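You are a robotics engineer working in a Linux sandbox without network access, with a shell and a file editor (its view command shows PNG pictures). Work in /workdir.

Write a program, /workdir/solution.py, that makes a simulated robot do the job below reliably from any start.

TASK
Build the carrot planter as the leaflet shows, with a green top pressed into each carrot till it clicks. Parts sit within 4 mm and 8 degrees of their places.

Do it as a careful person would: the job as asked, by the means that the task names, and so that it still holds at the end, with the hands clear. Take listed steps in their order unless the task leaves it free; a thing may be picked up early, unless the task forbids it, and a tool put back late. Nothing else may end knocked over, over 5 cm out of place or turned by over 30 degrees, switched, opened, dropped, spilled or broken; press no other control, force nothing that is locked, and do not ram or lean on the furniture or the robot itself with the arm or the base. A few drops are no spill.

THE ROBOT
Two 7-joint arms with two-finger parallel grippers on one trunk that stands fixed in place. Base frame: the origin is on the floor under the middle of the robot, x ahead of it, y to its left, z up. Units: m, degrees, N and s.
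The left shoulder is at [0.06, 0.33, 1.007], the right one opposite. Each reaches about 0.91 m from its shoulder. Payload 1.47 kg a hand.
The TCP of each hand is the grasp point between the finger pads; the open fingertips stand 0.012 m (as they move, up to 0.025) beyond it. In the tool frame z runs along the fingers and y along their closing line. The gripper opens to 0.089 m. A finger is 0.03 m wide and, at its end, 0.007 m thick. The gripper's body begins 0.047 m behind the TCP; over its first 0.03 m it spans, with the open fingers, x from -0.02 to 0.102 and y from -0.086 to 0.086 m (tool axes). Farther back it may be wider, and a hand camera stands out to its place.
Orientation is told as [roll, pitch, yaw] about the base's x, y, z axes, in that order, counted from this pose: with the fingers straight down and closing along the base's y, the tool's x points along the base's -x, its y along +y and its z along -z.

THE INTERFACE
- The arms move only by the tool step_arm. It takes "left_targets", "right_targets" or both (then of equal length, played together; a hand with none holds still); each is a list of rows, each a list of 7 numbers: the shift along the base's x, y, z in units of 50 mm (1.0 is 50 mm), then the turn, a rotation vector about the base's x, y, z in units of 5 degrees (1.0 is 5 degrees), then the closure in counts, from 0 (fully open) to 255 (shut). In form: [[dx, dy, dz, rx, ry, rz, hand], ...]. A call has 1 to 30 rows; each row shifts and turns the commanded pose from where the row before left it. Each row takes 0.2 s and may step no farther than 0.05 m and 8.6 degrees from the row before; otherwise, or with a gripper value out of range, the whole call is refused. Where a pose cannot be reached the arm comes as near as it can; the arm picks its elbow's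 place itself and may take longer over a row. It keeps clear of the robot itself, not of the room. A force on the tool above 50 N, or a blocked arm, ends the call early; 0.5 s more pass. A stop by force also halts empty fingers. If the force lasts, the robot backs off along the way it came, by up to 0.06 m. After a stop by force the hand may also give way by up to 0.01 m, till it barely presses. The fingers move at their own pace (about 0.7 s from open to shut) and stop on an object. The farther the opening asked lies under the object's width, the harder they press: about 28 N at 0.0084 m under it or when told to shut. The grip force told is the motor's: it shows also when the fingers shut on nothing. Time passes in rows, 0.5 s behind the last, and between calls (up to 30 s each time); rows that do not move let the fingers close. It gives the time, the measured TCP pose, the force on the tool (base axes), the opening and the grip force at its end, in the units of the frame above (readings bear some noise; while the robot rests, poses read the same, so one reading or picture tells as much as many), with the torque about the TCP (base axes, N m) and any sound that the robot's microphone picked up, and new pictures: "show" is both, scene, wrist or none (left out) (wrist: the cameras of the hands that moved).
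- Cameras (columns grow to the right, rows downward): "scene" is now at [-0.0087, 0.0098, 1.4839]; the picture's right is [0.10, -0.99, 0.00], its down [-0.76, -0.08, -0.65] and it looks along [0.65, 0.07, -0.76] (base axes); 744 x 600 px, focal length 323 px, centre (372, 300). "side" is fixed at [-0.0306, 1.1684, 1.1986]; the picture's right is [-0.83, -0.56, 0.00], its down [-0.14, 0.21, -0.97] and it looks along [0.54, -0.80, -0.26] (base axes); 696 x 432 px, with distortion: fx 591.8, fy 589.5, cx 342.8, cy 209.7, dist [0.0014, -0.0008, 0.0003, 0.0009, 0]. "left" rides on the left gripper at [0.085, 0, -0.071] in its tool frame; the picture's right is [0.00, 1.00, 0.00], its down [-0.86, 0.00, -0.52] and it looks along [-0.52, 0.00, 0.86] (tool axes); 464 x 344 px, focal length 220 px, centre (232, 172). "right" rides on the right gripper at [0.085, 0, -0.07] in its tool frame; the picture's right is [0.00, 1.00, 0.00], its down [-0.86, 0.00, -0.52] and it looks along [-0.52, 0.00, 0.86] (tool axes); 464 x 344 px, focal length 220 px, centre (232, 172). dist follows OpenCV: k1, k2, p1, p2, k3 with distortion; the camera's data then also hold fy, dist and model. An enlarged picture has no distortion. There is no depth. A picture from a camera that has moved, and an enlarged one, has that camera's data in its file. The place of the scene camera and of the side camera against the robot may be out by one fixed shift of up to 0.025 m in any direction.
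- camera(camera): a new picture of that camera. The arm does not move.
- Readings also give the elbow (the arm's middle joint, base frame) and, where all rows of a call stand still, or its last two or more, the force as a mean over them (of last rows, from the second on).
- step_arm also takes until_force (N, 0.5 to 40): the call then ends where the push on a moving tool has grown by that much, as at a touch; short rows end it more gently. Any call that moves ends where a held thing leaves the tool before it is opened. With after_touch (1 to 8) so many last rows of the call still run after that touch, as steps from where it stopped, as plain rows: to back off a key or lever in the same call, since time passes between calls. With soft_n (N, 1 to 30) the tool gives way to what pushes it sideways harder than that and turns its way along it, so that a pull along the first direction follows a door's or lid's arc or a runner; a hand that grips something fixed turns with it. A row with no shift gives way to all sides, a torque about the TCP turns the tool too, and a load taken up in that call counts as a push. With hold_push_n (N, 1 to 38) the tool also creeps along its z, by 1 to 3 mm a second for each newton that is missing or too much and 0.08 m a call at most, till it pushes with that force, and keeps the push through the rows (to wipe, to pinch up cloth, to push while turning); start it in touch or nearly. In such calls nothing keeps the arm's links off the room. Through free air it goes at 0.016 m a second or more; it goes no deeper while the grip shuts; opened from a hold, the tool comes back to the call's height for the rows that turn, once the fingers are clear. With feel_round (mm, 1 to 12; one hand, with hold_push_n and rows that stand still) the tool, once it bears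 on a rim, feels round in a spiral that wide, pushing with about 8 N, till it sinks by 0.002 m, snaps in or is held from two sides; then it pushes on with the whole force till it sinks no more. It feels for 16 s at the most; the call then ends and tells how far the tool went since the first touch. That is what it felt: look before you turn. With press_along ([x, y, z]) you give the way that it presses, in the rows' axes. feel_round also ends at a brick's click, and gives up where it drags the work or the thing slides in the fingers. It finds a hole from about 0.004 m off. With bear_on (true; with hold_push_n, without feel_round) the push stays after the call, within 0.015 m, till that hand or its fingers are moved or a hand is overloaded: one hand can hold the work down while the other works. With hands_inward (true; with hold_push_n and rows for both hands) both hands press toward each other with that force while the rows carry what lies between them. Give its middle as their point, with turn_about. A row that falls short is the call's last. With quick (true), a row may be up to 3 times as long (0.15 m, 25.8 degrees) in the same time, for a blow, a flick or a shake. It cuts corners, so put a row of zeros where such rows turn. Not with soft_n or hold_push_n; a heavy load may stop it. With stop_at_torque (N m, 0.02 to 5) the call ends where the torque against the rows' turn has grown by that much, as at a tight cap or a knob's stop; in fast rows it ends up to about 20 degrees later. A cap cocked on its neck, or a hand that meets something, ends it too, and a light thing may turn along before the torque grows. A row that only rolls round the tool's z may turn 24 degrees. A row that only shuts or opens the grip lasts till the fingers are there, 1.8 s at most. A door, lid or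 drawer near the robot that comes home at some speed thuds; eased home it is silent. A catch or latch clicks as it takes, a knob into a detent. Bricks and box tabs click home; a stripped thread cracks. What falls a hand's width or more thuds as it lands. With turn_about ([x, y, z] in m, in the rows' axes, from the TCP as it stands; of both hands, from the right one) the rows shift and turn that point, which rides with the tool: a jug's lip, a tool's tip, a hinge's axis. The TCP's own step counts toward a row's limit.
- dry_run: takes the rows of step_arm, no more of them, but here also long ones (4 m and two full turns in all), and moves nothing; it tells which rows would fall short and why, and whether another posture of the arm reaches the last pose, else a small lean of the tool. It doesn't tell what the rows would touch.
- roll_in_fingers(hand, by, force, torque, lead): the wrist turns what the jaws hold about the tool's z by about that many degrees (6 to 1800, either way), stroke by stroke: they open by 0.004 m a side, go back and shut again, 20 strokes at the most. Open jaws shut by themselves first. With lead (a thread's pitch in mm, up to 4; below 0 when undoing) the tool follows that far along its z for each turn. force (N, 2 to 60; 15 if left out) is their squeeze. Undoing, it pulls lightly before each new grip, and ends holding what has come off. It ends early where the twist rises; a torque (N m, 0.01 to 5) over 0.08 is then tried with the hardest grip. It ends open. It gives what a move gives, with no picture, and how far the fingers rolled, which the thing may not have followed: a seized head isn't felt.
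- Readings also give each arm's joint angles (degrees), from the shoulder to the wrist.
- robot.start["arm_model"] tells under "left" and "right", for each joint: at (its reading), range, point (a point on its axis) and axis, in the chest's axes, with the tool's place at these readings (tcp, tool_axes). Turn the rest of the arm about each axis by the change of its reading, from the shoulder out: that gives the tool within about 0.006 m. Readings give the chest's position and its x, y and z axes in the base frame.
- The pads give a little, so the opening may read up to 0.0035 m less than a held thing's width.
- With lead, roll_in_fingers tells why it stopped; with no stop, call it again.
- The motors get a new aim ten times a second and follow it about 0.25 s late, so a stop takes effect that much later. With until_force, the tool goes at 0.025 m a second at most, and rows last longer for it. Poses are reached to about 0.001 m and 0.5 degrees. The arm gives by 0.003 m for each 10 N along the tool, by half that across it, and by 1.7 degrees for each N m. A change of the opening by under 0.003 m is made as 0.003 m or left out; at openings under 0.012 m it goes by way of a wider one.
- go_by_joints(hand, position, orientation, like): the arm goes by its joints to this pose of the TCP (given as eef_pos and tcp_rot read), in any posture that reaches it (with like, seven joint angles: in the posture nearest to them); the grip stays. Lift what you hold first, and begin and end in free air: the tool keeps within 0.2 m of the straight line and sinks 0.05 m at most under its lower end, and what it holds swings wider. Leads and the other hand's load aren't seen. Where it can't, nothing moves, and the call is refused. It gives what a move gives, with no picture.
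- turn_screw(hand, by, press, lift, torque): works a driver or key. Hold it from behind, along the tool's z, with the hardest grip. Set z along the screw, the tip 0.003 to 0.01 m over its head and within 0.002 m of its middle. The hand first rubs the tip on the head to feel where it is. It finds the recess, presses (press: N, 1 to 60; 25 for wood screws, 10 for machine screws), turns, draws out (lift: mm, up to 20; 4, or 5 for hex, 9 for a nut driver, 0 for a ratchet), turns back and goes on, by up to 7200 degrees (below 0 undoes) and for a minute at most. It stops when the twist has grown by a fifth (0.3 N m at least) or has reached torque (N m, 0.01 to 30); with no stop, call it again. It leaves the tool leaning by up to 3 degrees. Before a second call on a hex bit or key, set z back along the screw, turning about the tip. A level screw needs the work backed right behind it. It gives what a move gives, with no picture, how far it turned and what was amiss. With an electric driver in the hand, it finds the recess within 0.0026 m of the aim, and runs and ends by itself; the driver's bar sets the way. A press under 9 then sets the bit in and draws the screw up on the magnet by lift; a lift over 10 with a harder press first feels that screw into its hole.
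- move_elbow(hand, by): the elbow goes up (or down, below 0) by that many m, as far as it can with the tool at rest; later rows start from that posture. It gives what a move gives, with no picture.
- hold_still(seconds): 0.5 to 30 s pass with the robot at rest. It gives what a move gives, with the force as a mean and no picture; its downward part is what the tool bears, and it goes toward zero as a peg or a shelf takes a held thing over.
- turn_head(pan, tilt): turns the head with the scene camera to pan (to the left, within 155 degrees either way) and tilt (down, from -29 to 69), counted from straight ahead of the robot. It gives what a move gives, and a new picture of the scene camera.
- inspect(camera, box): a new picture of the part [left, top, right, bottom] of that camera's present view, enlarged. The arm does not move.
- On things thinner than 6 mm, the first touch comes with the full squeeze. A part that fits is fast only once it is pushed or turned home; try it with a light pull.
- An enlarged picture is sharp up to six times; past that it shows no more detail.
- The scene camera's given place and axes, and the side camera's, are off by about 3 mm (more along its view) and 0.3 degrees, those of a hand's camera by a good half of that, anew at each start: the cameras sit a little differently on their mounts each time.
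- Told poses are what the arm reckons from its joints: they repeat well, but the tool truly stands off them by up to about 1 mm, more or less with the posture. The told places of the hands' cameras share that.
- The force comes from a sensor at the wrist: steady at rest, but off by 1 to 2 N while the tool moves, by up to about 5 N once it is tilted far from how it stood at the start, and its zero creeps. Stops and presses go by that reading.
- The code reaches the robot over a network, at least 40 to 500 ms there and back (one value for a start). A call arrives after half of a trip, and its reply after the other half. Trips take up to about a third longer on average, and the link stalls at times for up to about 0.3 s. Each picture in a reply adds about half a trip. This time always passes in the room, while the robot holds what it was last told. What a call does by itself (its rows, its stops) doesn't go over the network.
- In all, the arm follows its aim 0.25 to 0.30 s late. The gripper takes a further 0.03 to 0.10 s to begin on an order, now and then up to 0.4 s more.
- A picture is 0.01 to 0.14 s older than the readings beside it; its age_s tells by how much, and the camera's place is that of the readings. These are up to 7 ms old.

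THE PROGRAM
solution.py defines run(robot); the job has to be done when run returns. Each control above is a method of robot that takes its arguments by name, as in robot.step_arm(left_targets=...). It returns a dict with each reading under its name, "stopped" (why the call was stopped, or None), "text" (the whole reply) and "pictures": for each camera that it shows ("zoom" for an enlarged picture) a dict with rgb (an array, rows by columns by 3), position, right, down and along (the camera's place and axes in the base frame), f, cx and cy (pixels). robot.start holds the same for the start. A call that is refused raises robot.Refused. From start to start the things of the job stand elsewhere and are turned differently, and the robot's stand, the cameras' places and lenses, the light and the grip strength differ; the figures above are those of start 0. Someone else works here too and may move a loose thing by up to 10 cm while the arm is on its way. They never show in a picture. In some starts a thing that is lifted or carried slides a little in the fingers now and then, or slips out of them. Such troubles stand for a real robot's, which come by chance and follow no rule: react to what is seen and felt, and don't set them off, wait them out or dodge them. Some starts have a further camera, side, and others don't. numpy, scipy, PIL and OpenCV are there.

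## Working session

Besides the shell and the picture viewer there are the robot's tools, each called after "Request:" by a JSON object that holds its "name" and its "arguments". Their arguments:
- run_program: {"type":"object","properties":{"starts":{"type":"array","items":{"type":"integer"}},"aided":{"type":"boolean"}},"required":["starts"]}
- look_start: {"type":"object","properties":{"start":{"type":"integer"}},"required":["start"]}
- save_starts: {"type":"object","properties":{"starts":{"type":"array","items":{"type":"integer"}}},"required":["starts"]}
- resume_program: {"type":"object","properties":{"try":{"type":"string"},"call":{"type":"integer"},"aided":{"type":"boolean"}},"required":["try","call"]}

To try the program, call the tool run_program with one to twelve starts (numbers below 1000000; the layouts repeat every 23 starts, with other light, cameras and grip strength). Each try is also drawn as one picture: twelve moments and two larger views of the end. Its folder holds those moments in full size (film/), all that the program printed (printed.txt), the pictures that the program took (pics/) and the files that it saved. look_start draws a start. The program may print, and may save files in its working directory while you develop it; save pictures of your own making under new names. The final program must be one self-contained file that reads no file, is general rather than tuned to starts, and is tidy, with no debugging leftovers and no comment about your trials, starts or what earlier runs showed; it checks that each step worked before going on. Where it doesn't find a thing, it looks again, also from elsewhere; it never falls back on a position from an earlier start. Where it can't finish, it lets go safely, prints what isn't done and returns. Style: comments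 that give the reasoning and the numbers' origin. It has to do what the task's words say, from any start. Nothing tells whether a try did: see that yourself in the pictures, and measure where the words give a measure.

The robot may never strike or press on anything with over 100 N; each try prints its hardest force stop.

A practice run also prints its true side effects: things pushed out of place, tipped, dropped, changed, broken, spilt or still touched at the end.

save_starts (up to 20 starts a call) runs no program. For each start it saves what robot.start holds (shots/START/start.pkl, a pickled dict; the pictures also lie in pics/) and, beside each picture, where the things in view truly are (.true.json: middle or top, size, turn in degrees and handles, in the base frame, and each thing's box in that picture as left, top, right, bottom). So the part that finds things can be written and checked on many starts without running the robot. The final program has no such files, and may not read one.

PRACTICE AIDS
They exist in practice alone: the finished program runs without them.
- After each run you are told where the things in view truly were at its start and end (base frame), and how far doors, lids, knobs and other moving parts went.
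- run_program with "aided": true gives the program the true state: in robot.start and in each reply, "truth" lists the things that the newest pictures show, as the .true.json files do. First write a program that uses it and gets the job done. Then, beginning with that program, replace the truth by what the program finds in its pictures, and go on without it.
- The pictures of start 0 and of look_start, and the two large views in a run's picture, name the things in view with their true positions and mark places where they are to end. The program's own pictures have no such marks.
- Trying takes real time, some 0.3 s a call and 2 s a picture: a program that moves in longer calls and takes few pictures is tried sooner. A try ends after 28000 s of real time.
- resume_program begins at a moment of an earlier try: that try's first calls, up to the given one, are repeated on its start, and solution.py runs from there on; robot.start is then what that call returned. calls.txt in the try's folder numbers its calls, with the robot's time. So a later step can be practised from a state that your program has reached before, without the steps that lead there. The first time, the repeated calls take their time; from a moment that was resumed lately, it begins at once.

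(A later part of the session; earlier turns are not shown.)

```bash
cd /workdir && cat src/10_geometry.py src/20_arm.py src/30_models.py
```

```text
"""Builds the carrot planter in the leaflet's order: side panels, end panels, soil board, carrots, tops, sign.

The mat, the planter's base and the racks are fixed to each other and to the table, so the program first
finds this "kit" in its pictures and from then on works in the kit's frame: origin on the mat under the
middle of the base, x away from the robot, y to the left, z up. Lengths are in millimetres and angles in
degrees, except in the calls to the robot and in the small corrections of the pose fits (radians).
"""
import dataclasses
import functools
import itertools

import cv2
import numpy as np
from scipy.cluster.vq import kmeans2
from scipy.sparse.csgraph import dijkstra
from scipy.spatial import ConvexHull
from scipy.spatial.distance import cdist
from scipy.spatial.transform import Rotation

# ----------------------------------------------------------------------------------------------------------
# Poses and solids
# ----------------------------------------------------------------------------------------------------------

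EX, EY, EZ = np.eye(3)
RANDOM = np.random.default_rng(0)


def unit(v):
    v = np.asarray(v, float)
    return v / np.maximum(np.linalg.norm(v, axis=-1, keepdims=True), 1e-12)


def rot(axis, degrees):
    return Rotation.from_rotvec(unit(axis) * np.radians(degrees)[..., None]).as_matrix()


def axes(z, x):
    """The rotation with this z axis and with its x axis as near to x as can be."""
    z = unit(z)
    y = unit(np.cross(z, x))
    return np.column_stack([np.cross(y, z), y, z])


def pose(p=(0, 0, 0), R=np.eye(3)):
    """A 4 by 4 pose, or a stack of them."""
    T = np.zeros(np.broadcast_shapes(np.shape(p)[:-1], R.shape[:-2]) + (4, 4))
    T[..., :3, :3], T[..., :3, 3], T[..., 3, 3] = R, p, 1
    return T


def inv(T):
    return np.linalg.inv(T)


def apply(T, points):
    return np.asarray(points, float) @ T[:3, :3].T + T[:3, 3]


def raised(T, height):
    return pose(height * EZ) @ T


def nudge(step):
    """The pose change made of a shift and a rotation vector (radians)."""
    return pose(step[:3], Rotation.from_rotvec(step[3:]).as_matrix())


def difference(A, B):
    """Distance and angle between two poses."""
    cos = (np.trace(A[:3, :3].T @ B[:3, :3]) - 1) / 2
    return np.linalg.norm(A[:3, 3] - B[:3, 3]), np.degrees(np.arccos(np.clip(cos, -1, 1)))


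def angle(a, b):
    return np.degrees(np.arccos(np.clip(np.sum(unit(a) * unit(b), -1), -1, 1)))


def block(centre, half, radius=0.0, R=np.eye(3)):
    """A solid: a box grown by a radius, kept as its pose with a fifth column (half sizes, radius)."""
    return np.column_stack([pose(centre, R), [*half, radius]])


def box(x, y, z):
    spans = np.array([x, y, z], float)
    return block(spans.mean(1), np.ptp(spans, axis=1) / 2)


def rod(a, b, radius, half_width=0.0):
    """A capsule from a to b, widened by half_width along x."""
    along = np.subtract(b, a) + 1e-6 * EZ
    return block(np.add(a, b) / 2, (half_width, 0, np.linalg.norm(along) / 2), radius, axes(along, EX))


def placed(T, solids):
    """The solids moved by a pose, or by each of a stack of poses."""
    frames = T[..., None, :, :] @ solids[..., :4]
    return np.concatenate([frames, np.broadcast_to(solids[..., 4:], frames.shape[:-1] + (1,))], -1)


def gaps(moving, fixed, enough=20.0):
    """For each of a stack of solid sets, its least distance from the fixed solids, up to `enough`.

    Pairs that may be near are tried along their separating axes, which never overstates the distance.
    """
    stack = moving.reshape(-1, *moving.shape[-3:])
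    least = np.full(len(stack), float(enough))
    centre = stack[..., :3, 3]
    reach = np.linalg.norm(stack[..., :3, 4], axis=-1) + stack[..., 3, 4] + enough
    span = np.einsum("bij,bj->bi", np.abs(fixed[:, :3, :3]), fixed[:, :3, 4]) + fixed[:, 3:, 4]
    low, high = (centre - reach[..., None]).min((0, 1)), (centre + reach[..., None]).max((0, 1))
    for other in fixed[np.all((fixed[:, :3, 3] + span > low) & (fixed[:, :3, 3] - span < high), 1)]:
        local, size = (centre - other[:3, 3]) @ other[:3, :3], other[:3, 4]
        outside = local - np.clip(local, -size, size)
        near = np.sum(outside ** 2, -1) < (reach + other[3, 4]) ** 2
        if not near.any():
            continue
        own, offset = stack[near], local[near]
        frame, half = own[:, :3, :3].transpose(0, 2, 1) @ other[:3, :3], own[:, :3, 4]
        back = np.einsum("nij,nj->ni", frame, offset)
        normals = unit(np.concatenate([
            frame, np.broadcast_to(np.eye(3), frame.shape), outside[near][:, None],
            (back - np.clip(back, -half, half))[:, None] @ frame,
            np.cross(frame[:, :, None], np.eye(3)).reshape(-1, 9, 3)], 1) + 1e-9)
        apart = (np.abs(normals @ offset[..., None]) - np.abs(normals @ frame.transpose(0, 2, 1)) @ half[..., None])
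        apart = (apart[..., 0] - np.abs(normals) @ size).max(1) - own[:, 3, 4] - other[3, 4]
        np.minimum.at(least, np.nonzero(near)[0], apart)
    return least.reshape(moving.shape[:-3])


def first_hit(eye, rays, solids):
    """How far each ray from the eye gets before it meets a solid. Rounded solids count as square here."""
    reach = np.full(len(rays), 1e4)
    for solid in solids:
        half, offset = solid[:3, 4] + solid[3, 4] - 0.3, eye - solid[:3, 3]
        clear = offset @ offset - half @ half
        near = np.flatnonzero(-rays @ offset > np.sqrt(clear)) if clear > 0 else np.arange(len(rays))
        start, way = (offset @ solid[:3, :3])[:, None], solid[:3, :3].T @ rays[near].T + 1e-9
        a, b = (-half[:, None] - start) / way, (half[:, None] - start) / way
        enter, leave = np.minimum(a, b).max(0), np.maximum(a, b).min(0)
        reach[near] = np.where((enter < leave) & (enter > 0), np.minimum(enter, reach[near]), reach[near])
    return reach


def hidden(points, eye, solids):
    """Which points the solids hide from the eye. Points on a solid's near side count as seen."""
    return first_hit(eye, unit(points - eye), solids) < np.linalg.norm(points - eye, axis=1)


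# ----------------------------------------------------------------------------------------------------------
# The robot's arms and grippers
# ----------------------------------------------------------------------------------------------------------

HANDS = ("left", "right")
OTHER = {"left": "right", "right": "left"}
FINGERS_DOWN = np.diag([-1.0, 1.0, -1.0])

# The chain of robot.start["arm_model"], turned back to all joints at zero: the axes alternate between z and
# y, and the left arm counts its z joints the other way round.
SHOULDER = {"left": np.array([60.0, 330, 1007]), "right": np.array([60.0, -330, 1007])}
MIRROR = {"left": np.array([-1.0, 1, -1, 1, -1, 1, -1]), "right": np.ones(7)}
UPPER_ARM, FOREARM, WRIST = np.array([[52.5, 0, 293], [-77.5, 0, 342.5], [-76, 0, 246.9]])
# Its joint ranges, with elbow and wrist cut short of where the arm folds onto itself.
JOINT_LOW = np.array([-175.0, -116, -175, 23, -175, -95, -175])
JOINT_HIGH = np.array([175.0, 118, 175, 168, 175, 135, 175])
REST = np.array([0.0, -40, 0, 95, 0, 100])

# Capsules (two ends, radius) that cover the right arm's links as pictures show them, in the frames that
# link_frames gives. The left arm is its mirror image.
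CAPSULES = [
    [((0, 0, 90), (0, 0, 190), 56), ((0, 10, 190), (20, 50, 245), 50), ((20, 50, 245), (52, 45, 293), 52)],
    [((0, 0, 0), (0, -50, 0), 54), ((0, -58, 0), (-77, -58, 60), 42), ((-77, -35, 75), (-77, 0, 130), 48)],
    [((0, 0, -220), (0, 0, -130), 45), ((0, -10, -130), (0, -45, -70), 44), ((0, -45, -70), (0, -52, 3), 46)],
    [((0, 0, 0), (-76, 0, -10), 46), ((-76, 0, -10), (-76, 0, 60), 44), ((0, 0, 0), (-60, 0, 40), 42)]]
LINKS = {hand: [np.array([rod(np.multiply(a, (1, side, 1)), np.multiply(b, (1, side, 1)), r) for a, b, r in link])
                for link in CAPSULES] for hand, side in (("left", -1), ("right", 1))}
# The deck, the mast with the head, and the columns that the shoulders stand on.
TRUNK = np.array([box((-400, 175), (-450, 450), (0, 745)), rod((-70, 0, 750), (-70, 0, 1480), 95)])
COLUMN = {hand: rod(at - 260 * EZ, at, 80)[None] for hand, at in SHOULDER.items()}

CAMERA_ON_HAND = pose((85, 0, -70.5), axes((-0.515, 0, 0.857), EY))
FULL_OPENING = 88.8


def spin(axis, radians):
    c, s = np.cos(radians), np.sin(radians)
    R = np.zeros(np.shape(radians) + (3, 3))
    i, j = (axis + 1) % 3, (axis + 2) % 3
    R[..., axis, axis], R[..., i, i], R[..., j, j], R[..., i, j], R[..., j, i] = 1, c, c, -s, s
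    return R


def link_frames(hand, joints):
    """Poses of upper arm, forearm (two links), wrist and tool in the robot's base frame."""
    q = np.moveaxis(np.radians(joints * MIRROR[hand]), -1, 0)
    R3 = spin(2, q[0]) @ spin(1, q[1]) @ spin(2, q[2])
    R4 = R3 @ spin(1, q[3])
    R5 = R4 @ spin(2, q[4])
    R6 = R5 @ spin(1, q[5])
    elbow = SHOULDER[hand] + R3 @ UPPER_ARM
    wrist = elbow + R4 @ FOREARM
    frames = np.tile(np.eye(4), (5, *q[0].shape, 1, 1))
    frames[..., :3, :3] = R3, R4, R5, R6, R6 @ spin(2, q[6] + np.pi)
    frames[..., :3, 3] = 0 * elbow + SHOULDER[hand], elbow, wrist, wrist, wrist + R6 @ WRIST
    return frames


def postures(hand, T):
    """Joint angles that put the tool at T (base frame): one family, sampled over the last joint.

    The last joint fixes the wrist's place and so the elbow's bend; the elbow then has to swing round the
    line from shoulder to wrist until the forearm is square to the wrist's hinge.
    """
    q7 = np.radians(np.arange(-172, 172, 0.75))
    R6 = T[:3, :3] @ spin(2, np.pi - q7)
    line = T[:3, 3] - R6 @ WRIST - SHOULDER[hand]
    length = np.linalg.norm(line, axis=1)
    foot = (UPPER_ARM @ UPPER_ARM - FOREARM @ FOREARM + length ** 2) / (2 * length)
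    height = np.sqrt(np.maximum(UPPER_ARM @ UPPER_ARM - foot ** 2, 0))
    rise = np.arctan2(height, foot) + np.arctan2(UPPER_ARM[0], UPPER_ARM[2])
    fall = np.arctan2(height, length - foot) - np.arctan2(FOREARM[0], FOREARM[2])
    line = unit(line)
    along = np.sum(line * R6[:, :, 1], 1)
    across = R6[:, :, 1] - along[:, None] * line
    cos = along / np.tan(fall) / np.maximum(np.linalg.norm(across, axis=1), 1e-9)
    k = np.repeat(np.flatnonzero((height > 0) & (np.abs(cos) <= 1)), 2)
    sin = np.sqrt(1 - cos[k] ** 2) * np.resize([1, -1], len(k))
    line, across, rise, fall, R6 = line[k], unit(across[k]), rise[k, None], fall[k, None], R6[k]
    out = cos[k, None] * across + sin[:, None] * np.cross(line, across)
    a3, a5 = np.cos(rise) * line + np.sin(rise) * out, np.cos(fall) * line - np.sin(fall) * out
    a4, a6, a7 = np.cross(out, line), R6[:, :, 1], R6[:, :, 2]
    q1 = np.arctan2(a3[:, 1], a3[:, 0])

    def turn(a, b, about):
        return np.arctan2(np.sum(np.cross(a, b) * about, 1), np.sum(a * b, 1))

    q = np.degrees(np.column_stack([q1, np.arccos(np.clip(a3[:, 2], -1, 1)), turn(spin(2, q1) @ EY, a4, a3),
                                    rise + fall, turn(a4, a6, a5), turn(a5, a7, a6), q7[k]]))
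    q = np.vstack([q, q * [1, -1, 1, 1, 1, 1, 1] + [180, 0, 180, 0, 0, 0, 0]])
    q = (q * MIRROR[hand] + 180) % 360 - 180
    return q[np.all((q > JOINT_LOW + 3) & (q < JOINT_HIGH - 3), 1)]


def knuckle_swing(opening):
    """Each finger rides on 55 mm links that stand at 40.15 degrees to the tool's z when fully open."""
    return 40.15 - np.degrees(np.arcsin((opening / 2 - 8.95) / 55))


def fingertip(opening):
    """How far the fingertips stand beyond the TCP: 12 mm when open, nearly 25 mm when about shut."""
    return 55 * np.cos(np.radians(40.15 - knuckle_swing(opening))) - 30


def finger_solids(opening):
    """A 7 mm plate carries the pad; from 9 mm behind the tip a narrower rib makes the finger 14 mm thick."""
    y, z = opening / 2, fingertip(opening)
    one = np.array([box((-15.5, 15.5), (y, y + 7), (z - 40, z)), box((-9.5, 9.5), (y + 7, y + 14), (z - 42, z - 8.5))])
    return np.concatenate([one, placed(pose(R=rot(EZ, 180)), one)])


def palm_solids(opening):
    """The rest of the hand, measured in pictures and grown by about 2 mm: linkage, housing, camera."""
    y, z = opening / 2, fingertip(opening)
    inner, outer = (0, y + 11.5, z - 45), (0, y + 26, z - 61)
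    knee = np.array([0, 35, -91]) + rot(EX, knuckle_swing(opening)) @ [0, 45, 24]
    linkage = np.array([rod(inner, outer, 7, 5), rod(inner, (0, 20, -76), 7, 9),
                        rod(outer, knee, 8, 1), rod(knee, (0, 35, -91), 8, 1)])
    housing = [block((2, 0, -68), (23, 45, 15), 8), block((0, 0, -115), (22, 33, 22), 18),
               block((-46, 0, -100), (11, 17, 19), 2), rod((0, 0, -140), (0, 0, -175), 41),
               rod((0, 45, -165), (0, -45, -165), 13), rod((85, 0, -88), (38, 0, -122), 9),
               block((91, 0, -81), (12, 13, 12), 2, CAMERA_ON_HAND[:3, :3])]
    return np.concatenate([linkage, placed(pose(R=rot(EZ, 180)), linkage), housing])


def hand_solids(opening):
    return np.concatenate([finger_solids(opening), palm_solids(opening)])


def arm_solids(hand, frames):
    return np.concatenate([placed(frame, link) for frame, link in zip(frames, LINKS[hand])], -3)


def stretch(hand, T):
    """For tool poses in the base frame, the least distance of the wrist from the shoulder (649 at full stretch)."""
    line = T[..., :3, 3] - WRIST[2] * T[..., :3, 2] - SHOULDER[hand]
    along = np.sum(line * T[..., :3, 2], -1)
    return np.hypot(along, np.sqrt(np.sum(line ** 2, -1) - along ** 2 + 1e-6) + WRIST[0])


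# ----------------------------------------------------------------------------------------------------------
# The kit and its parts. All sizes were measured in enlarged pictures taken from several sides.
# ----------------------------------------------------------------------------------------------------------

def rectangle(x, y, half_x, half_y, z):
    return np.array([(x + a * half_x, y + b * half_y, z) for a, b in ((-1, -1), (1, -1), (1, 1), (-1, 1))], float)


def circle(x, y, radius, z, corners=20):
    a = np.arange(corners) * 2 * np.pi / corners
    return np.column_stack([x + radius * np.cos(a), y + radius * np.sin(a), np.full(corners, z)])


def turned(profile):
    """Corners of a convex lathe shape, from its (z, radius) pairs."""
    return np.vstack([circle(0, 0, radius, z, 32) for z, radius in profile])


def slab(outline, half_x):
    """Corners of a flat convex piece, from its (y, z) outline."""
    return np.array([(x, y, z) for y, z in outline for x in (-half_x, half_x)], float)


def corners(solid):
    return apply(solid[:, :4], np.array(list(itertools.product((-1, 1), repeat=3))) * solid[:3, 4])


def surface(pieces, count):
    """Random points on the outside of convex pieces, and their normals."""
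    hulls = [ConvexHull(piece) for piece in pieces]
    triangles = np.vstack([hull.points[hull.simplices] for hull in hulls])
    areas = np.linalg.norm(np.cross(*np.diff(triangles, axis=1).swapaxes(0, 1)), axis=1)
    chosen = RANDOM.choice(len(areas), count, p=areas / areas.sum())
    points = np.einsum("ni,nij->nj", RANDOM.dirichlet(np.ones(3), count), triangles[chosen])
    normals = np.vstack([hull.equations[:, :3] for hull in hulls])[chosen]
    outside = np.all([((points + 0.3 * normals) @ hull.equations[:, :3].T + hull.equations[:, 3]).max(1) > 0
                      for hull in hulls], 0)
    return points[outside], normals[outside]


def evenly(rows, count):
    """So many of the rows, each as far as can be from those before."""
    chosen, distance = [0], np.inf
    while len(chosen) < count:
        distance = np.minimum(distance, np.linalg.norm(rows - rows[chosen[-1]], axis=1))
        chosen.append(distance.argmax())
    return rows[chosen]


class Shape:
    """A thing as solids (to keep clear of), convex pieces (its outline) and closed lines on its faces."""

    def __init__(self, solids, pieces, lines):
        self.solids, self.pieces = np.array(solids), pieces
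        marks = []
        for line, facing in lines:
            for a, b in zip(line, np.roll(line, -1, 0)):
                length = np.linalg.norm(b - a)
                count = max(1, int(length / (2.5 if length < 40 else 7)))
                marks += [(a + (b - a) * (i + 0.5) / count, unit(b - a), facing) for i in range(count)]
        self.marks = np.array(marks, float).reshape(-1, 3, 3)


TABLE_Z, BASE_Z, POST_Z, SOCKET_Z, RACK_Z = -8.0, 16.0, 82.0, 40.0, 10.0
MIDDLE_Y, SOCKET_Y = 20.0, -147.0
HOLE_YS = 42.0 * np.arange(-2, 3)
TABLE = box((-295, 560), (-625, 625), (-70, TABLE_Z))
MAT = box((-245, 85), (-410, 410), (-30, 0))
# Fixed blocks as (x, y, half x, half y, top): the base, its socket for the sign, the racks of the side and end
# panels, the sign's stand, and the two blocks with spare holes for tops and carrots.
BLOCKS = [(0, 0, 50, 175, BASE_Z), (0, SOCKET_Y, 13.9, 13.9, SOCKET_Z), (-115, 0, 34.7, 125.3, RACK_Z),
          (-130, 290, 15.7, 72.2, RACK_Z), (45, -290, 17.7, 17.7, 22), (-77.5, -305, 50.4, 77.9, 12),
          (7.5, 305, 55, 82.4, 32)]


def kit_shape():
    solids = [TABLE, MAT] + [box((x - a, x + a), (y - b, y + b), (-20, z)) for x, y, a, b, z in BLOCKS]
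    lines = [rectangle(*sizes) for sizes in BLOCKS + [(-80, 0, 165, 410, 0), (0, SOCKET_Y, 5.6, 5.6, SOCKET_Z)]]
    lines += [circle(0, MIDDLE_Y + y, 6.05, BASE_Z) for y in HOLE_YS]
    for (x, y, _, _, z), radius in zip(BLOCKS[-2:], (3.9, 10.55)):
        lines += [circle(x + 32.5 * (-1) ** i, y + 30 * i, radius, z) for i in range(-2, 3)]
    post = [(15, 112), (22.35, 112), (22.35, 117.1), (29.65, 117.1), (29.65, 112), (37, 112), (37, 134), (15, 134),
            (15, 126.65), (20.05, 126.65), (20.05, 119.35), (15, 119.35)]
    for a, b in itertools.product((-1, 1), repeat=2):
        solids.append(block((26 * a, MIDDLE_Y + 123 * b, POST_Z / 2), (11, 11, POST_Z / 2)))
        lines.append(np.array([(a * x, MIDDLE_Y + b * y, POST_Z) for x, y in post]))
    solids += [box((-232, -172), (y - 5, y + 5), (0, 12)) for y in (-105, 105)]
    return Shape(solids, [], [(line, EZ) for line in lines])


KIT = kit_shape()
# The leaflet is an A3 sheet that leans back on a prop. Its origin is the middle of its lower edge.
LEAN = pose(R=rot(EY, 29.5))
LEAFLET = np.array([*placed(LEAN, box((-4, 10), (-216, 216), (0, 312))[None]),
                    box((0, 185), (-216, 216), (-5, 4)), box((90, 185), (-150, 150), (0, 150))])
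# The table stands in a corner, with a second table on its left.
ROOM = np.array([box((-2000, 1000), (-900, -606), (-800, 2000)), box((540, 900), (-900, 2000), (-800, 2000)),
                 box((-80, 560), (625, 2000), (-70, 10)), box((-80, 560), (800, 2000), (0, 120))])


def ramp(value, low, high):
    return np.clip((value - low) / (high - low), 0, 1)


# Colour classes, from 0 to 1. Each camera is first balanced so that the kit's wood reads as WOOD.
WOOD = np.array([175, 147, 103])


def orange(r, g, b):
    """Shaded wood is nearly as saturated as a carrot, but yellower; an overexposed carrot is yellower too."""
    return ramp(g / r - 0.15 * ramp(g, 100, 140), 0.66, 0.58) * ramp(b / g, 0.56, 0.44) * ramp(r, 45, 75)


def green(r, g, b):
    return ramp(g / (np.maximum(r, b) + 3), 1.15, 1.4)


def white(r, g, b):
    """Bluer than the table, brighter and less blue than the mat."""
    return ramp(b / r, 0.74, 0.82) * ramp(b / r - r / 500, 0.88, 0.78) * ramp(r, 65, 95)


def brown(r, g, b):
    """Wood, mat and paper all have a green of about the cube root of r r b; the soil board is redder."""
    return ramp(g / np.cbrt(r * r * b), 0.97, 0.93) * ramp(b / r, 0.22, 0.32) * ramp(b / r, 0.9, 0.8)


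def black(r, g, b):
    return ramp(np.maximum(r, np.maximum(g, b)), 60, 35)


class Kind(Shape):
    """A sort of part. Its frame is the kit's when it is built in, with the origin at the middle of its foot.

    `same` are the turns about its middle that leave it looking the same, `rests` the ways it may lie about,
    and `coloured` tells which points of its surface have its colour.
    """

    def __init__(self, name, colour, solids, pieces, lines, same, rests, coloured=lambda x, y, z: True):
        super().__init__(solids, pieces, lines)
        self.name, self.colour, self.rests = name, colour, np.array(rests)
        self.corners = np.vstack(pieces)
        self.middle = EZ * self.corners[:, 2].max() / 2
        self.radius = np.linalg.norm(self.corners - self.middle, axis=1).max()
        self.same = [pose(self.middle - R @ self.middle, R) for R in [np.eye(3)] + same]
        points, normals = surface(pieces, 6000)
        self.points = evenly(points, 40)
        keep = np.ones(len(points), bool) & coloured(*points.T)
        # Patches of the coloured surface: their middles, and their normals scaled by their areas.
        samples = np.hstack([points, 5 * normals])[keep]
        patches, labels = kmeans2(samples, evenly(samples, 140), minit="matrix")
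        self.skin = patches[:, :3] - 0.1 * patches[:, 3:], patches[:, 3:] * 32 * np.bincount(labels)[:, None] / len(labels)

    def at(self, middle, R):
        return pose(middle - R @ self.middle, R)


def panel_kind(name, half, rests):
    """A white board, 6 by 54 mm in section, whose edges are chamfered by 1.5 mm at the top and the foot."""
    rims = [rectangle(0, 0, 3 - cut, half - cut, z) for cut, z in ((1.2, 0), (0, 1.5), (0, 52.5), (1.2, 54))]
    faces = [(np.array([(3 * x, y, z) for y, z in ((-half, 1.5), (half, 1.5), (half, 52.5), (-half, 52.5))]), x * EX)
             for x in (-1, 1)]
    return Kind(name, white, [box((-3, 3), (-half, half), (0, 54))], [np.vstack(rims)], faces, HALF_TURNS, rests)


def soil_kind():
    solids = [box((-29, 29), (-111.1, 111.1), (0, 8)), box((-14, 14), (-129, 129), (0, 8))]
    side = np.array([(14, -129), (14, -111.1), (29, -111.1), (29, 111.1), (14, 111.1), (14, 129)])
    lines = [(line, facing) for z, facing in ((0, -EZ), (8, EZ))
             for line in [np.column_stack([np.vstack([side, -side]), np.full(12, z)])]
             + [circle(0, y, 14.75, z, 24) for y in HOLE_YS]]
    return Kind("soil board", brown, solids, [corners(s) for s in solids], lines, HALF_TURNS, [UPRIGHT, FLAT],
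                lambda x, y, z: np.hypot(x, y - HOLE_YS[:, None]).min(0) > 15)


def carrot_kind():
    heights, radii = np.transpose(CARROT_PROFILE)
    solids = [block(z * EZ, (0, 0, 2), np.interp(z, heights, radii)) for z in (5, 13, 22, 32, 43, 55, 68, 82)]
    solids.append(block(93 * EZ, (4.5, 4.5, 0), 7))
    crown = [(circle(0, 0, radius, 100), EZ) for radius in (3.8, radii[-1])]
    return Kind("carrot", orange, solids, [turned(CARROT_PROFILE)], crown, [], [rot(EY, 85), UPRIGHT, rot(EY, 180)])


def top_kind():
    side = np.array([(0, 13), (5.3, 13), (9.2, 20), (13.2, 30), (15.4, 39), (16, 45), (15.3, 49), (13.6, 50.6),
                     (11.5, 49.7), (8.5, 46.3), (5.4, 41.5), (0, 28)])
    middle = np.array([(5.3, 13), (5.4, 41.5), (4.3, 50), (2.7, 56), (1.2, 59.3), (0, 60)])
    leaves = [side, side * (-1, 1), np.vstack([middle, middle * (-1, 1)])]
    pieces = [turned([(0, 2.6), (1, 3.5), (10, 3.5)]), turned([(10, 7), (13, 7)])] + [slab(leaf, 4) for leaf in leaves]
    solids = [rod(3.5 * EZ, 10 * EZ, 3.5), block(11.5 * EZ, (5, 5, 0), 1.8), box((-4, 4), (-4.5, 4.5), (13, 60))]
    solids += [block((0, 7.6 * y, 32.5), (2, 2.6, 16.5), 2, rot(EX, -17 * y)) for y in (-1, 1)]
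    return Kind("top", green, solids, pieces, [], HALF_TURNS[2:], [rot(EY, 93), UPRIGHT, rot(EX, 74)])


def sign_kind():
    solids = [box((-5, 5), (-5, 5), (0, 86)), box((-4, 4), (-36, 36), (85, 127))]
    faces = [(np.array([(4.2 * x, y, z) for y, z in ((-33, 88), (33, 88), (33, 124), (-33, 124))]), x * EX)
             for x in (-1, 1)]
    return Kind("sign", black, solids, [corners(s) for s in solids], faces, [], [FLAT, FLAT.T, UPRIGHT],
                lambda x, y, z: (np.abs(y) < 33) & (np.abs(z - 106) < 17))


HALF_TURNS = [rot(axis, 180) for axis in np.eye(3)]
UPRIGHT, FLAT = np.eye(3), rot(EY, 90)
CARROT_PROFILE = [(0, 2.3), (1.2, 3.2), (8, 5), (17, 6.95), (25, 8.45), (35, 10.05), (45, 11.4), (55, 12.55),
                  (65, 13.4), (75, 14.05), (83, 14.4), (88, 14.5), (92, 14.1), (95, 13.35), (98, 11.9), (100, 9.9)]
SIDE_PANEL = panel_kind("side panel", 116, [UPRIGHT, FLAT])
END_PANEL = panel_kind("end panel", 19.4, [UPRIGHT, FLAT, rot(EX, 30), rot(EX, 60), rot(EX, 90)])
SOIL, CARROT, TOP, SIGN = soil_kind(), carrot_kind(), top_kind(), sign_kind()

# Where the parts belong, in the leaflet's order. A carrot's tip ends 8 mm down a hole of the base.
PLACES = {SIDE_PANEL: [pose((x, MIDDLE_Y, BASE_Z)) for x in (26, -26)],
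          END_PANEL: [pose((0, MIDDLE_Y + y, BASE_Z), rot(EZ, 90)) for y in (-123, 123)],
          SOIL: [pose((0, MIDDLE_Y, BASE_Z + 54))],
          CARROT: [pose((0, MIDDLE_Y + y, 8)) for y in HOLE_YS],
          TOP: [pose((0, MIDDLE_Y + y, 98)) for y in HOLE_YS],
          SIGN: [pose((0, SOCKET_Y, BASE_Z))]}
# The slots of the racks. They are looked at first, and count only if the pictures show the part there.
SLOTS = {SIDE_PANEL: [(-92, 0, 0), (-138, 0, 0)], END_PANEL: [(-130, 250, 0), (-130, 330, 0)],
         SOIL: [(-202.3, 0, 12)], SIGN: [(45, -290, 0)]}
```

```bash
cd /workdir && cat src/40_vision.py
```

```text
# ----------------------------------------------------------------------------------------------------------
# Seeing: shapes are laid over the edges in the pictures
# ----------------------------------------------------------------------------------------------------------

def spread(shift, degrees):
    """Covariance of a pose correction, from its standard deviations."""
    return np.diag(np.concatenate([np.ones(3) * shift, np.ones(3) * np.radians(degrees)]) ** 2)


class View:
    """A picture with its camera's pose (x right, y down, z ahead) and the solids of room and robot."""

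    def __init__(self, picture, T, cover, balance=1.0):
        self.rgb = cv2.GaussianBlur(np.asarray(picture["rgb"] * balance, np.float32), (0, 0), 0.8) + 1
        self.f, self.centre = picture["f"], np.array([picture["cx"], picture["cy"]])
        self.size = np.array(self.rgb.shape[1::-1])
        self.T, self.cover = T, cover

    @property
    def eye(self):
        return self.T[:3, 3]

    def project(self, points):
        """Pixels of the points, and how many pixels a millimetre makes at each."""
        local = (points - self.eye) @ self.T[:3, :3]
        scale = self.f / np.maximum(local[..., 2], 1.0)
        return self.centre + local[..., :2] * scale[..., None], scale

    def sparse(self):
        """Every other pixel: colours, rays, and how far each gets to room or robot, table, mat and wood."""
        pixels = grid(*[np.arange(1, size, 2) for size in self.size])
        rays = unit((pixels.reshape(-1, 2) - self.centre) / self.f @ self.T[:3, :2].T + self.T[:3, 2])
        groups = [self.cover] + np.split(KIT.solids, [1, 2])
        return self.sample(pixels), rays, [first_hit(self.eye, rays, group) for group in groups]

    def holds(self, pixels):
        return np.all((pixels > 4) & (pixels < self.size - 4), -1)

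    def shows(self, points, solids):
        return self.holds(self.project(points)[0]) & ~hidden(points, self.eye, np.concatenate([solids, self.cover]))

    def sample(self, grid):
        """Colours at a grid of pixel places, red first. Pixel centres lie at the halves."""
        colours = cv2.remap(self.rgb, (grid - 0.5).astype(np.float32), None, cv2.INTER_LINEAR,
                            borderMode=cv2.BORDER_REPLICATE)
        return np.moveaxis(colours, -1, 0)


def outlines(view, shape, T):
    """For each convex piece, the corners on its outline and their pixels."""
    for piece in shape.pieces:
        points = apply(T, piece)
        pixels = view.project(points)[0]
        order = cv2.convexHull(pixels.astype(np.float32), returnPoints=False)[:, 0]
        yield points[order], pixels[order]


def expected_edges(view, shape, T, solids):
    """Points where the view should show an edge of the shape, the edges' normals, and which are outline."""
    marks = shape.marks @ T[:3, :3].T
    marks[:, 0] += T[:3, 3]
    marks = marks[np.sum(unit(view.eye - marks[:, 0]) * marks[:, 2], 1) > 0.2]
    points, tangents = [marks[:, 0]], [marks[:, 1]]
    loops = list(outlines(view, shape, T))
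    for loop, pixels in loops:
        lengths = np.linalg.norm(np.roll(pixels, -1, 0) - pixels, axis=1) + 1e-9
        ends = np.cumsum(lengths)
        arc = np.arange(2, ends[-1], max(4, 1.2 * view.project(loop)[1].mean(), ends[-1] / 240))
        i = np.searchsorted(ends, arc)
        sides = (np.roll(loop, -1, 0) - loop)[i]
        along = loop[i] + sides * (1 - (ends[i] - arc) / lengths[i])[:, None]
        outer, spots = np.ones(len(i), bool), view.project(along)[0]
        for _, other in loops:
            if other is not pixels:
                normals = unit((np.roll(other, -1, 0) - other)[:, ::-1] * (1, -1))
                outer &= (spots @ normals.T - np.sum(other * normals, 1)).max(1) > 1.5
        points.append(along[outer])
        tangents.append(unit(sides[outer]))
    points, tangents = np.vstack(points), np.vstack(tangents)
    seen = np.flatnonzero(view.shows(points, solids))
    seen = seen[::len(seen) // 700 + 1]
    direction = view.project(points[seen] + 0.1 * tangents[seen])[0] - view.project(points[seen])[0]
    return points[seen], unit(direction[:, ::-1] * (1, -1)), seen >= len(marks)


def found_edges(view, pixels, normals, reach, colour, coloured):
    """The strongest colour steps across each expected edge: their offsets in pixels and strengths (0 to 1).

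    `coloured` tells, from 0 to 1, how far a step has to lead out of the given colour in order to count.
    """
    offsets = np.arange(-reach - 4, reach + 4.1, 0.5)
    grid = pixels[:, None] + offsets[:, None] * normals[:, None]
    sideways = (normals[:, ::-1] * (1, -1))[:, None]
    profile = sum(view.sample(grid + k * sideways) for k in (-1.5, 0, 1.5)) / 3
    step = np.linalg.norm(np.roll(profile, -2, 2) - np.roll(profile, 2, 2), axis=0)
    grain = 3 + 1.5 * np.percentile(step, 30)
    before, after = np.roll(step, 1, 1), np.roll(step, -1, 1)
    strength = ((step >= before) & (step > after)) * np.maximum(0, 1 - grain / (step + 1e-6))
    if np.any(coloured):
        member = colour(*profile)
        inside = np.maximum(np.roll(member, 4, 1), np.roll(member, 8, 1))
        outside = np.minimum(np.roll(member, -4, 1), np.roll(member, -8, 1))
        strength *= 1 - coloured[:, None] * (1 - ramp(inside - outside, 0, 0.6))
    strength[:, np.abs(offsets) > reach] = 0
    exact = offsets + 0.25 * (before - after) / np.minimum(before - 2 * step + after, -1e-3)
    best = np.argsort(-strength, 1)[:, :int(3 + reach / 8)]
    return np.take_along_axis(exact, best, 1), np.take_along_axis(strength, best, 1)


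def fit(shape, T, views, solids, prior, pivot=None, doubt=None, rounds=3):
    """Moves a shape from T until its edges lie on those in the views.

    `prior` is the covariance of the correction about `pivot`, and `doubt` how widely to search, if that is
    less. Since a neighbouring edge is easily taken for the right one, many first guesses are followed and
    the one that explains the most edges wins. Returns the pose, its covariance, and the share of the
    expected edges that were found.
    """
    pivot = apply(T, shape.middle) if pivot is None else pivot
    doubt = prior if doubt is None else doubt
    stiffness, total, share, covariance = inv(prior), np.zeros(6), 0.0, prior
    # Orange and green stand out against everything; white is also the leaflet's colour.
    trust = {CARROT: 1.0, TOP: 1.0, SIDE_PANEL: 0.4, END_PANEL: 0.4}.get(shape, 0.0)
    for _ in range(rounds):
        slopes, offsets, strengths, noise = [], [], [], []
        for view in views:
            points, normals, outline = expected_edges(view, shape, T, solids)
            if len(points) < 6:
                continue
            pixels, scale = view.project(points)
            depthwise = -np.sum(normals * (pixels - view.centre), 1) / view.f
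            shift = scale[:, None] * np.column_stack([normals, depthwise]) @ view.T[:3, :3].T
            slope = np.hstack([shift, np.cross(points - pivot, shift)])
            reach = int(np.clip(4 + 3 * np.sqrt(np.sum(slope @ doubt * slope, 1)).mean(), 5, 72))
            offset, strength = found_edges(view, pixels, normals, reach, trust and shape.colour, trust * outline)
            padding = ((0, 0), (0, 12 - offset.shape[1]))
            slopes.append(slope)
            offsets.append(np.pad(offset, padding))
            strengths.append(np.pad(strength, padding))
            noise.append(np.hypot(0.7, 0.2 * scale))
        if not slopes:
            return T, covariance, 0.0
        slope, offset, strength, noise = map(np.concatenate, (slopes, offsets, strengths, noise))
        used = max(1, np.count_nonzero(strength.any(0)))
        offset, strength = offset[:, :used], strength[:, :used]
        play = np.sqrt(np.sum(slope @ doubt * slope, 1))
        count = int(np.clip(8 * np.mean(play / noise), 4, 80))
        steps = np.random.default_rng(0).normal(size=(count, 6)) @ np.linalg.cholesky(doubt).T
        steps[0] = 0
        for narrowing in (0.7, 0.5, 0.35, 0.25, 0.15, 0.08, 0.03, 0, 0):
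            width = np.hypot(narrowing * play, noise)
            miss = offset - (steps @ slope.T)[..., None]
            match = strength / (1 + (miss / width[:, None]) ** 2 / 3) ** 2
            nearest = match.argmax(2)[..., None]
            miss, match = (np.take_along_axis(a, nearest, 2)[..., 0] for a in (miss, match))
            # Neighbouring points err together, so each counts for a third of a measurement.
            weight = match / width ** 2 / 3
            normal = (slope.T * weight[:, None]) @ slope + stiffness
            pull = (weight * miss) @ slope - (total + steps) @ stiffness
            steps += np.linalg.solve(normal, pull[..., None])[..., 0]
        best = np.argmax(match.sum(1) - 0.5 * np.sum((total + steps) @ stiffness * (total + steps), 1))
        T = pose(pivot) @ nudge(steps[best]) @ pose(-pivot) @ T
        pivot, total = pivot + steps[best, :3], total + steps[best]
        covariance, share = inv(normal[best]), np.mean(match[best] > 0.2)
        doubt = doubt / (25 if share > 0.6 else 3) + covariance
    return T, covariance, share


class Calibration:
    """Where the robot stands in the kit's frame and how its cameras sit, as one Kalman filter.

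    The starting errors are the stated ones: up to 25 mm for the scene camera, about 2 mm for the hands'.
    """
    CAMERAS = ("scene",) + HANDS

    def __init__(self):
        self.base = inv(pose((650, 60, 748)))
        self.mounts = {camera: np.eye(4) for camera in self.CAMERAS}
        sizes = [spread((200, 200, 3), (0.03, 0.03, 20)), spread(12, 0.4), spread(2, 0.2), spread(2, 0.2)]
        self.covariance = np.diag(np.concatenate([np.diag(size) for size in sizes]))
        self.wood = {camera: WOOD[None] for camera in self.CAMERAS}

    def balance(self, camera):
        """The gains that give the kit's wood its usual colour, leaving out what was overexposed."""
        seen = self.wood[camera]
        return WOOD / np.median(seen[seen[:, 0] <= max(250, np.percentile(seen[:, 0], 15))], 0)

    def learn_colour(self, camera, view, solids):
        spots = np.vstack([RANDOM.uniform((x - a, y - b, z), (x + a, y + b, z), (int(a * b / 30), 3))
                           for x, y, a, b, z in BLOCKS])
        colours, before = view.sample(view.project(spots)[0][None])[:, 0].T, self.balance(camera)
        self.wood[camera] = np.vstack([self.wood[camera], colours[view.shows(spots, solids)] / before])
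        view.rgb *= self.balance(camera) / before

    def camera_pose(self, camera, picture):
        told = pose(1000 * np.array(picture["position"]), axes(picture["along"], picture["right"]))
        return self.base @ told @ self.mounts[camera]

    def register(self, camera, view, solids, learn=False, doubt=None):
        """Corrects the view's pose by the kit's edges in it and returns the share of them that was found.

        With `learn` the filter takes the correction in.
        """
        effect = np.zeros((6, 24))
        effect[:, :6] = np.eye(6)
        effect[:3, 3:6] = np.cross(np.eye(3), view.eye).T
        i = 6 + 6 * self.CAMERAS.index(camera)
        effect[:, i:i + 6] = np.kron(np.eye(2), view.T[:3, :3])
        # An arm stands off its told pose by up to 1 mm, differently in each posture.
        prior = effect @ self.covariance @ effect.T + (spread(0.3, 0.03) if camera == "scene" else spread(0.5, 0.08))
        seen, covariance, share = fit(KIT, np.eye(4), [view], solids, prior, view.eye, doubt, 4 if learn else 2)
        if share > 0.5:
            corrected = inv(seen) @ view.T
            change = np.concatenate([corrected[:3, 3] - view.eye, Rotation.from_matrix(seen[:3, :3].T).as_rotvec()])
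            view.T = corrected
            if learn:
                self.learn_colour(camera, view, solids)
                gain = self.covariance @ effect.T @ inv(prior)
                self.covariance = self.covariance - gain @ (prior - covariance) @ gain.T
                steps = (gain @ change).reshape(4, 6)
                self.base = nudge(steps[0]) @ self.base
                for name, step in zip(self.CAMERAS, steps[1:]):
                    self.mounts[name] = self.mounts[name] @ nudge(step)
        return share


def grid(xs, ys):
    return np.stack(np.meshgrid(xs, ys), -1)


def find_mat(view):
    """The kit's rough pose, from the pattern that the bluish mat makes among the wood; and how well it matched."""
    plane = np.pad(grid(np.arange(-600, 500, 4.0), np.arange(-900, 900, 4.0)), ((0, 0), (0, 0), (0, 1)))
    r, _, b = view.sample(view.project(plane)[0])
    bluish = np.clip(6 * (b - r) / (b + r + 10) + 0.3, -1, 1)
    bluish *= view.shows(plane.reshape(-1, 3), ROOM[:0]).reshape(bluish.shape)
    window, results = plane[90:-90, 55:-70], []
    for yaw in range(-25, 26):
        local = window.reshape(-1, 3) @ rot(EZ, yaw)
        mat, table = (np.all(np.abs(local[:, :2] - s[:2, 3]) < s[:2, 4], 1) for s in (MAT, TABLE))
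        mat[mat] = ~hidden(local[mat], view.eye @ rot(EZ, yaw), KIT.solids)
        pattern = (2.0 * mat - table).reshape(window.shape[:2])
        scores = cv2.matchTemplate(bluish.astype(np.float32), pattern.astype(np.float32), cv2.TM_CCORR_NORMED)
        row, column = np.unravel_index(scores.argmax(), scores.shape)
        results.append((pose(plane[row, column] - window[0, 0], rot(EZ, yaw)), scores.max()))
    return max(results, key=lambda result: result[1])


def find_leaflet(view):
    """The leaflet's pose behind the mat: where the picture is paler inside its rim than outside."""
    sheets = [apply(LEAN, [(0, y * (210 + out), z) for y, z in ((-1, 200), (-1, 5 - out), (1, 5 - out), (1, 200))])
              for out in (-5, 5)]
    rims = np.array([np.linspace(sheet[:-1], sheet[1:], 25).reshape(-1, 3) for sheet in sheets])
    spots = np.pad(grid(np.arange(80, 190, 3), np.arange(-150, 150, 3)), ((0, 0), (0, 0), (0, 1))).reshape(-1, 3)
    results = []
    for yaw in range(-15, 16):
        r, _, b = view.sample(view.project(spots[:, None] + TABLE_Z * EZ + rims.reshape(-1, 3) @ rot(EZ, -yaw))[0])
        scores = np.clip(np.subtract(*np.split(b / r, 2, 1)), 0, 0.15).mean(1)
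        results.append((pose(spots[scores.argmax()] + TABLE_Z * EZ, rot(EZ, yaw)), scores.max()))
    return max(results, key=lambda result: result[1])[0]


class Evidence:
    """What the colours in some views say for or against a kind of part at any pose, given the other parts."""

    def __init__(self, kind, views, others):
        self.kind, self.maps, spots = kind, [], [np.zeros((0, 3))]
        for view in views:
            colours, rays, depths = view.sparse
            depths = np.array(depths + [first_hit(view.eye, rays, solids) for solids in others])
            member = kind.colour(*colours)
            if kind is SIGN:
                # The lettering belongs to the black face.
                member = cv2.morphologyEx(member, cv2.MORPH_CLOSE, np.ones((5, 5)))
            # The colour counts for nothing before the leaflet, the robot or whatever mostly has it anyway.
            behind, depth = depths.argmin(0), depths.min(0)
            usual = np.bincount(behind, member.ravel()) / np.maximum(np.bincount(behind), 1)
            usual[0] = 1
            weight = member * ramp(usual[behind], 0.6, 0.25).reshape(member.shape) - (1 - member)
            # Where two carrots or tops touch, the rim of their patch tells more than its inside.
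            inside = cv2.GaussianBlur(member, (0, 0), 1.5 * view.f / np.median(depth)) * (weight > 0)
            stress = 1.6 - 1.2 * inside if kind in (CARROT, TOP) else 1
            self.maps.append((view, np.float32([weight, weight * stress]), depth.reshape(member.shape)))
            sure = np.flatnonzero(cv2.erode(weight, np.ones((3, 3))) > 0.3)
            sure = sure[RANDOM.random(len(sure)) < (depth[sure] / view.f) ** 2]
            spots.append(view.eye + rays[sure] * (depth[sure] - RANDOM.exponential(25, len(sure)))[:, None])
        self.spots = np.vstack(spots)

    def votes(self, points, normals=None, rim=False):
        """The evidence at each point, summed over the views that have it in sight, and the most it could be."""
        total, most = np.zeros((2, *points.shape[:-1]))
        for view, weight, depth in self.maps:
            pixels, toward = view.project(points)[0], view.eye - points
            seen = view.holds(pixels)
            if seen.any():
                distance = np.sqrt(np.einsum("...i,...i", toward, toward))
                column, row = np.moveaxis(np.clip(pixels, 0, view.size - 2).astype(int) // 2, -1, 0)
                seen &= distance < depth[row, column] + 3
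                if normals is not None:
                    seen = seen * np.maximum(np.einsum("...i,...i", normals, toward), 0) / distance
                total, most = total + seen * weight[int(rim), row, column], most + seen
        return total, most

    def weigh(self, poses, rim=False):
        """The same for the part at each pose, summed over its surface."""
        points, normals = (rows @ poses[..., :3, :3].swapaxes(-1, -2) for rows in self.kind.skin)
        if self.kind.colour is white:
            # A face that looks down or to the back wall takes on the table's colour.
            normals *= (normals @ (EZ - EX) > 0)[..., None]
        return np.sum(self.votes(points + poses[..., None, :3, 3], normals, rim), -1)

    def score(self, poses, leniency):
        """The evidence, less a price for reaching into the table or hovering above it.

        Rough guesses need some `leniency`, or they would lose against those that are out of sight.
        """
        points = self.kind.points @ poses[..., :3, :3].swapaxes(-1, -2) + poses[..., None, :3, 3]
        lowest = np.min(points[..., 2] - ground(points), -1)
        total, most = self.weigh(poses, True)
        return total + leniency * most - np.where(lowest < 0, -2 * lowest, 0.15 * lowest)

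    def distinct(self, poses, scores, count):
        """The best poses, without those whose two ends lie close to a better one's."""
        poses = poses[np.argsort(-scores)[:4 * count]]
        ends = np.hstack([poses[:, :3, 3], poses[:, :3, 3] + poses[:, :3, :3] @ (2 * self.kind.middle)])
        return poses[~np.tril(cdist(ends, ends) < 12, -1).any(1)][:count]

    def guesses(self):
        """A few likely poses: random ones at coloured spots, bettered by ever smaller random steps.

        The spots around them are used up, so that another call looks elsewhere.
        """
        kind, count = self.kind, 2500
        if len(self.spots) < 5:
            return []
        R = rot(EZ, RANDOM.uniform(0, 360, count)) @ RANDOM.choice(kind.rests, count)
        odds, centre = 2 ** self.votes(self.spots)[0].clip(max=2), kind.skin[0].mean(0)
        poses = pose(RANDOM.choice(self.spots, count, p=odds / odds.sum()) - R @ centre, R)
        scores = self.score(poses, 0.8)
        for count, size in zip(np.geomspace(120, 16, 16).astype(int), np.geomspace(9, 1, 16)):
            poses = self.distinct(poses, scores, count)
            steps = RANDOM.normal(size=(len(poses) * 12, 2, 3)) * size * RANDOM.random((len(poses) * 12, 2, 1))
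            steps[::12] = 0
            turns = Rotation.from_rotvec(steps[:, 1] * 2 / min(kind.radius, 60)).as_matrix()
            poses = poses[:, None] @ kind.at(kind.middle + steps[:, 0], turns).reshape(-1, 12, 4, 4)
            scores = self.score(poses, 0.09 * size)
            poses, scores = poses[np.arange(len(poses)), scores.argmax(1)], scores.max(1)
        poses = self.distinct(poses, scores, 6)
        self.spots = self.spots[cdist(self.spots, [apply(T, centre) for T in poses]).min(1) > 35]
        return poses


def ground(points):
    return np.where(np.all(np.abs(points[..., :2] - MAT[:2, 3]) < MAT[:2, 4], -1), 0, TABLE_Z)


def search(kind, views, others, hint=None):
    """The pose of a part of this kind that is none of the others (given by their solids), or None.

    A `hint` is tried first. Both the edges and the colours have to agree.
    """
    evidence, solids = Evidence(kind, views, others), np.concatenate([KIT.solids, *others])
    best, found = 5.0, None
    for guesses in itertools.chain([[] if hint is None else [hint]], (evidence.guesses() for _ in range(4))):
        for guess in guesses:
            T, _, share = fit(kind, guess, views, solids, spread((6, 6, 3), 10), doubt=spread(2, 120 / kind.radius))
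            if share > 0.35:
                T, _, share = fit(kind, T, views, solids, spread((6, 6, 3), 10), doubt=spread(kind.radius / 30, 1))
            total, most = evidence.weigh(T)
            if share > 0.55 and total > 0.25 * most and total * share > best:
                best, found = total * share, T
        if found is not None:
            break
    return found
```

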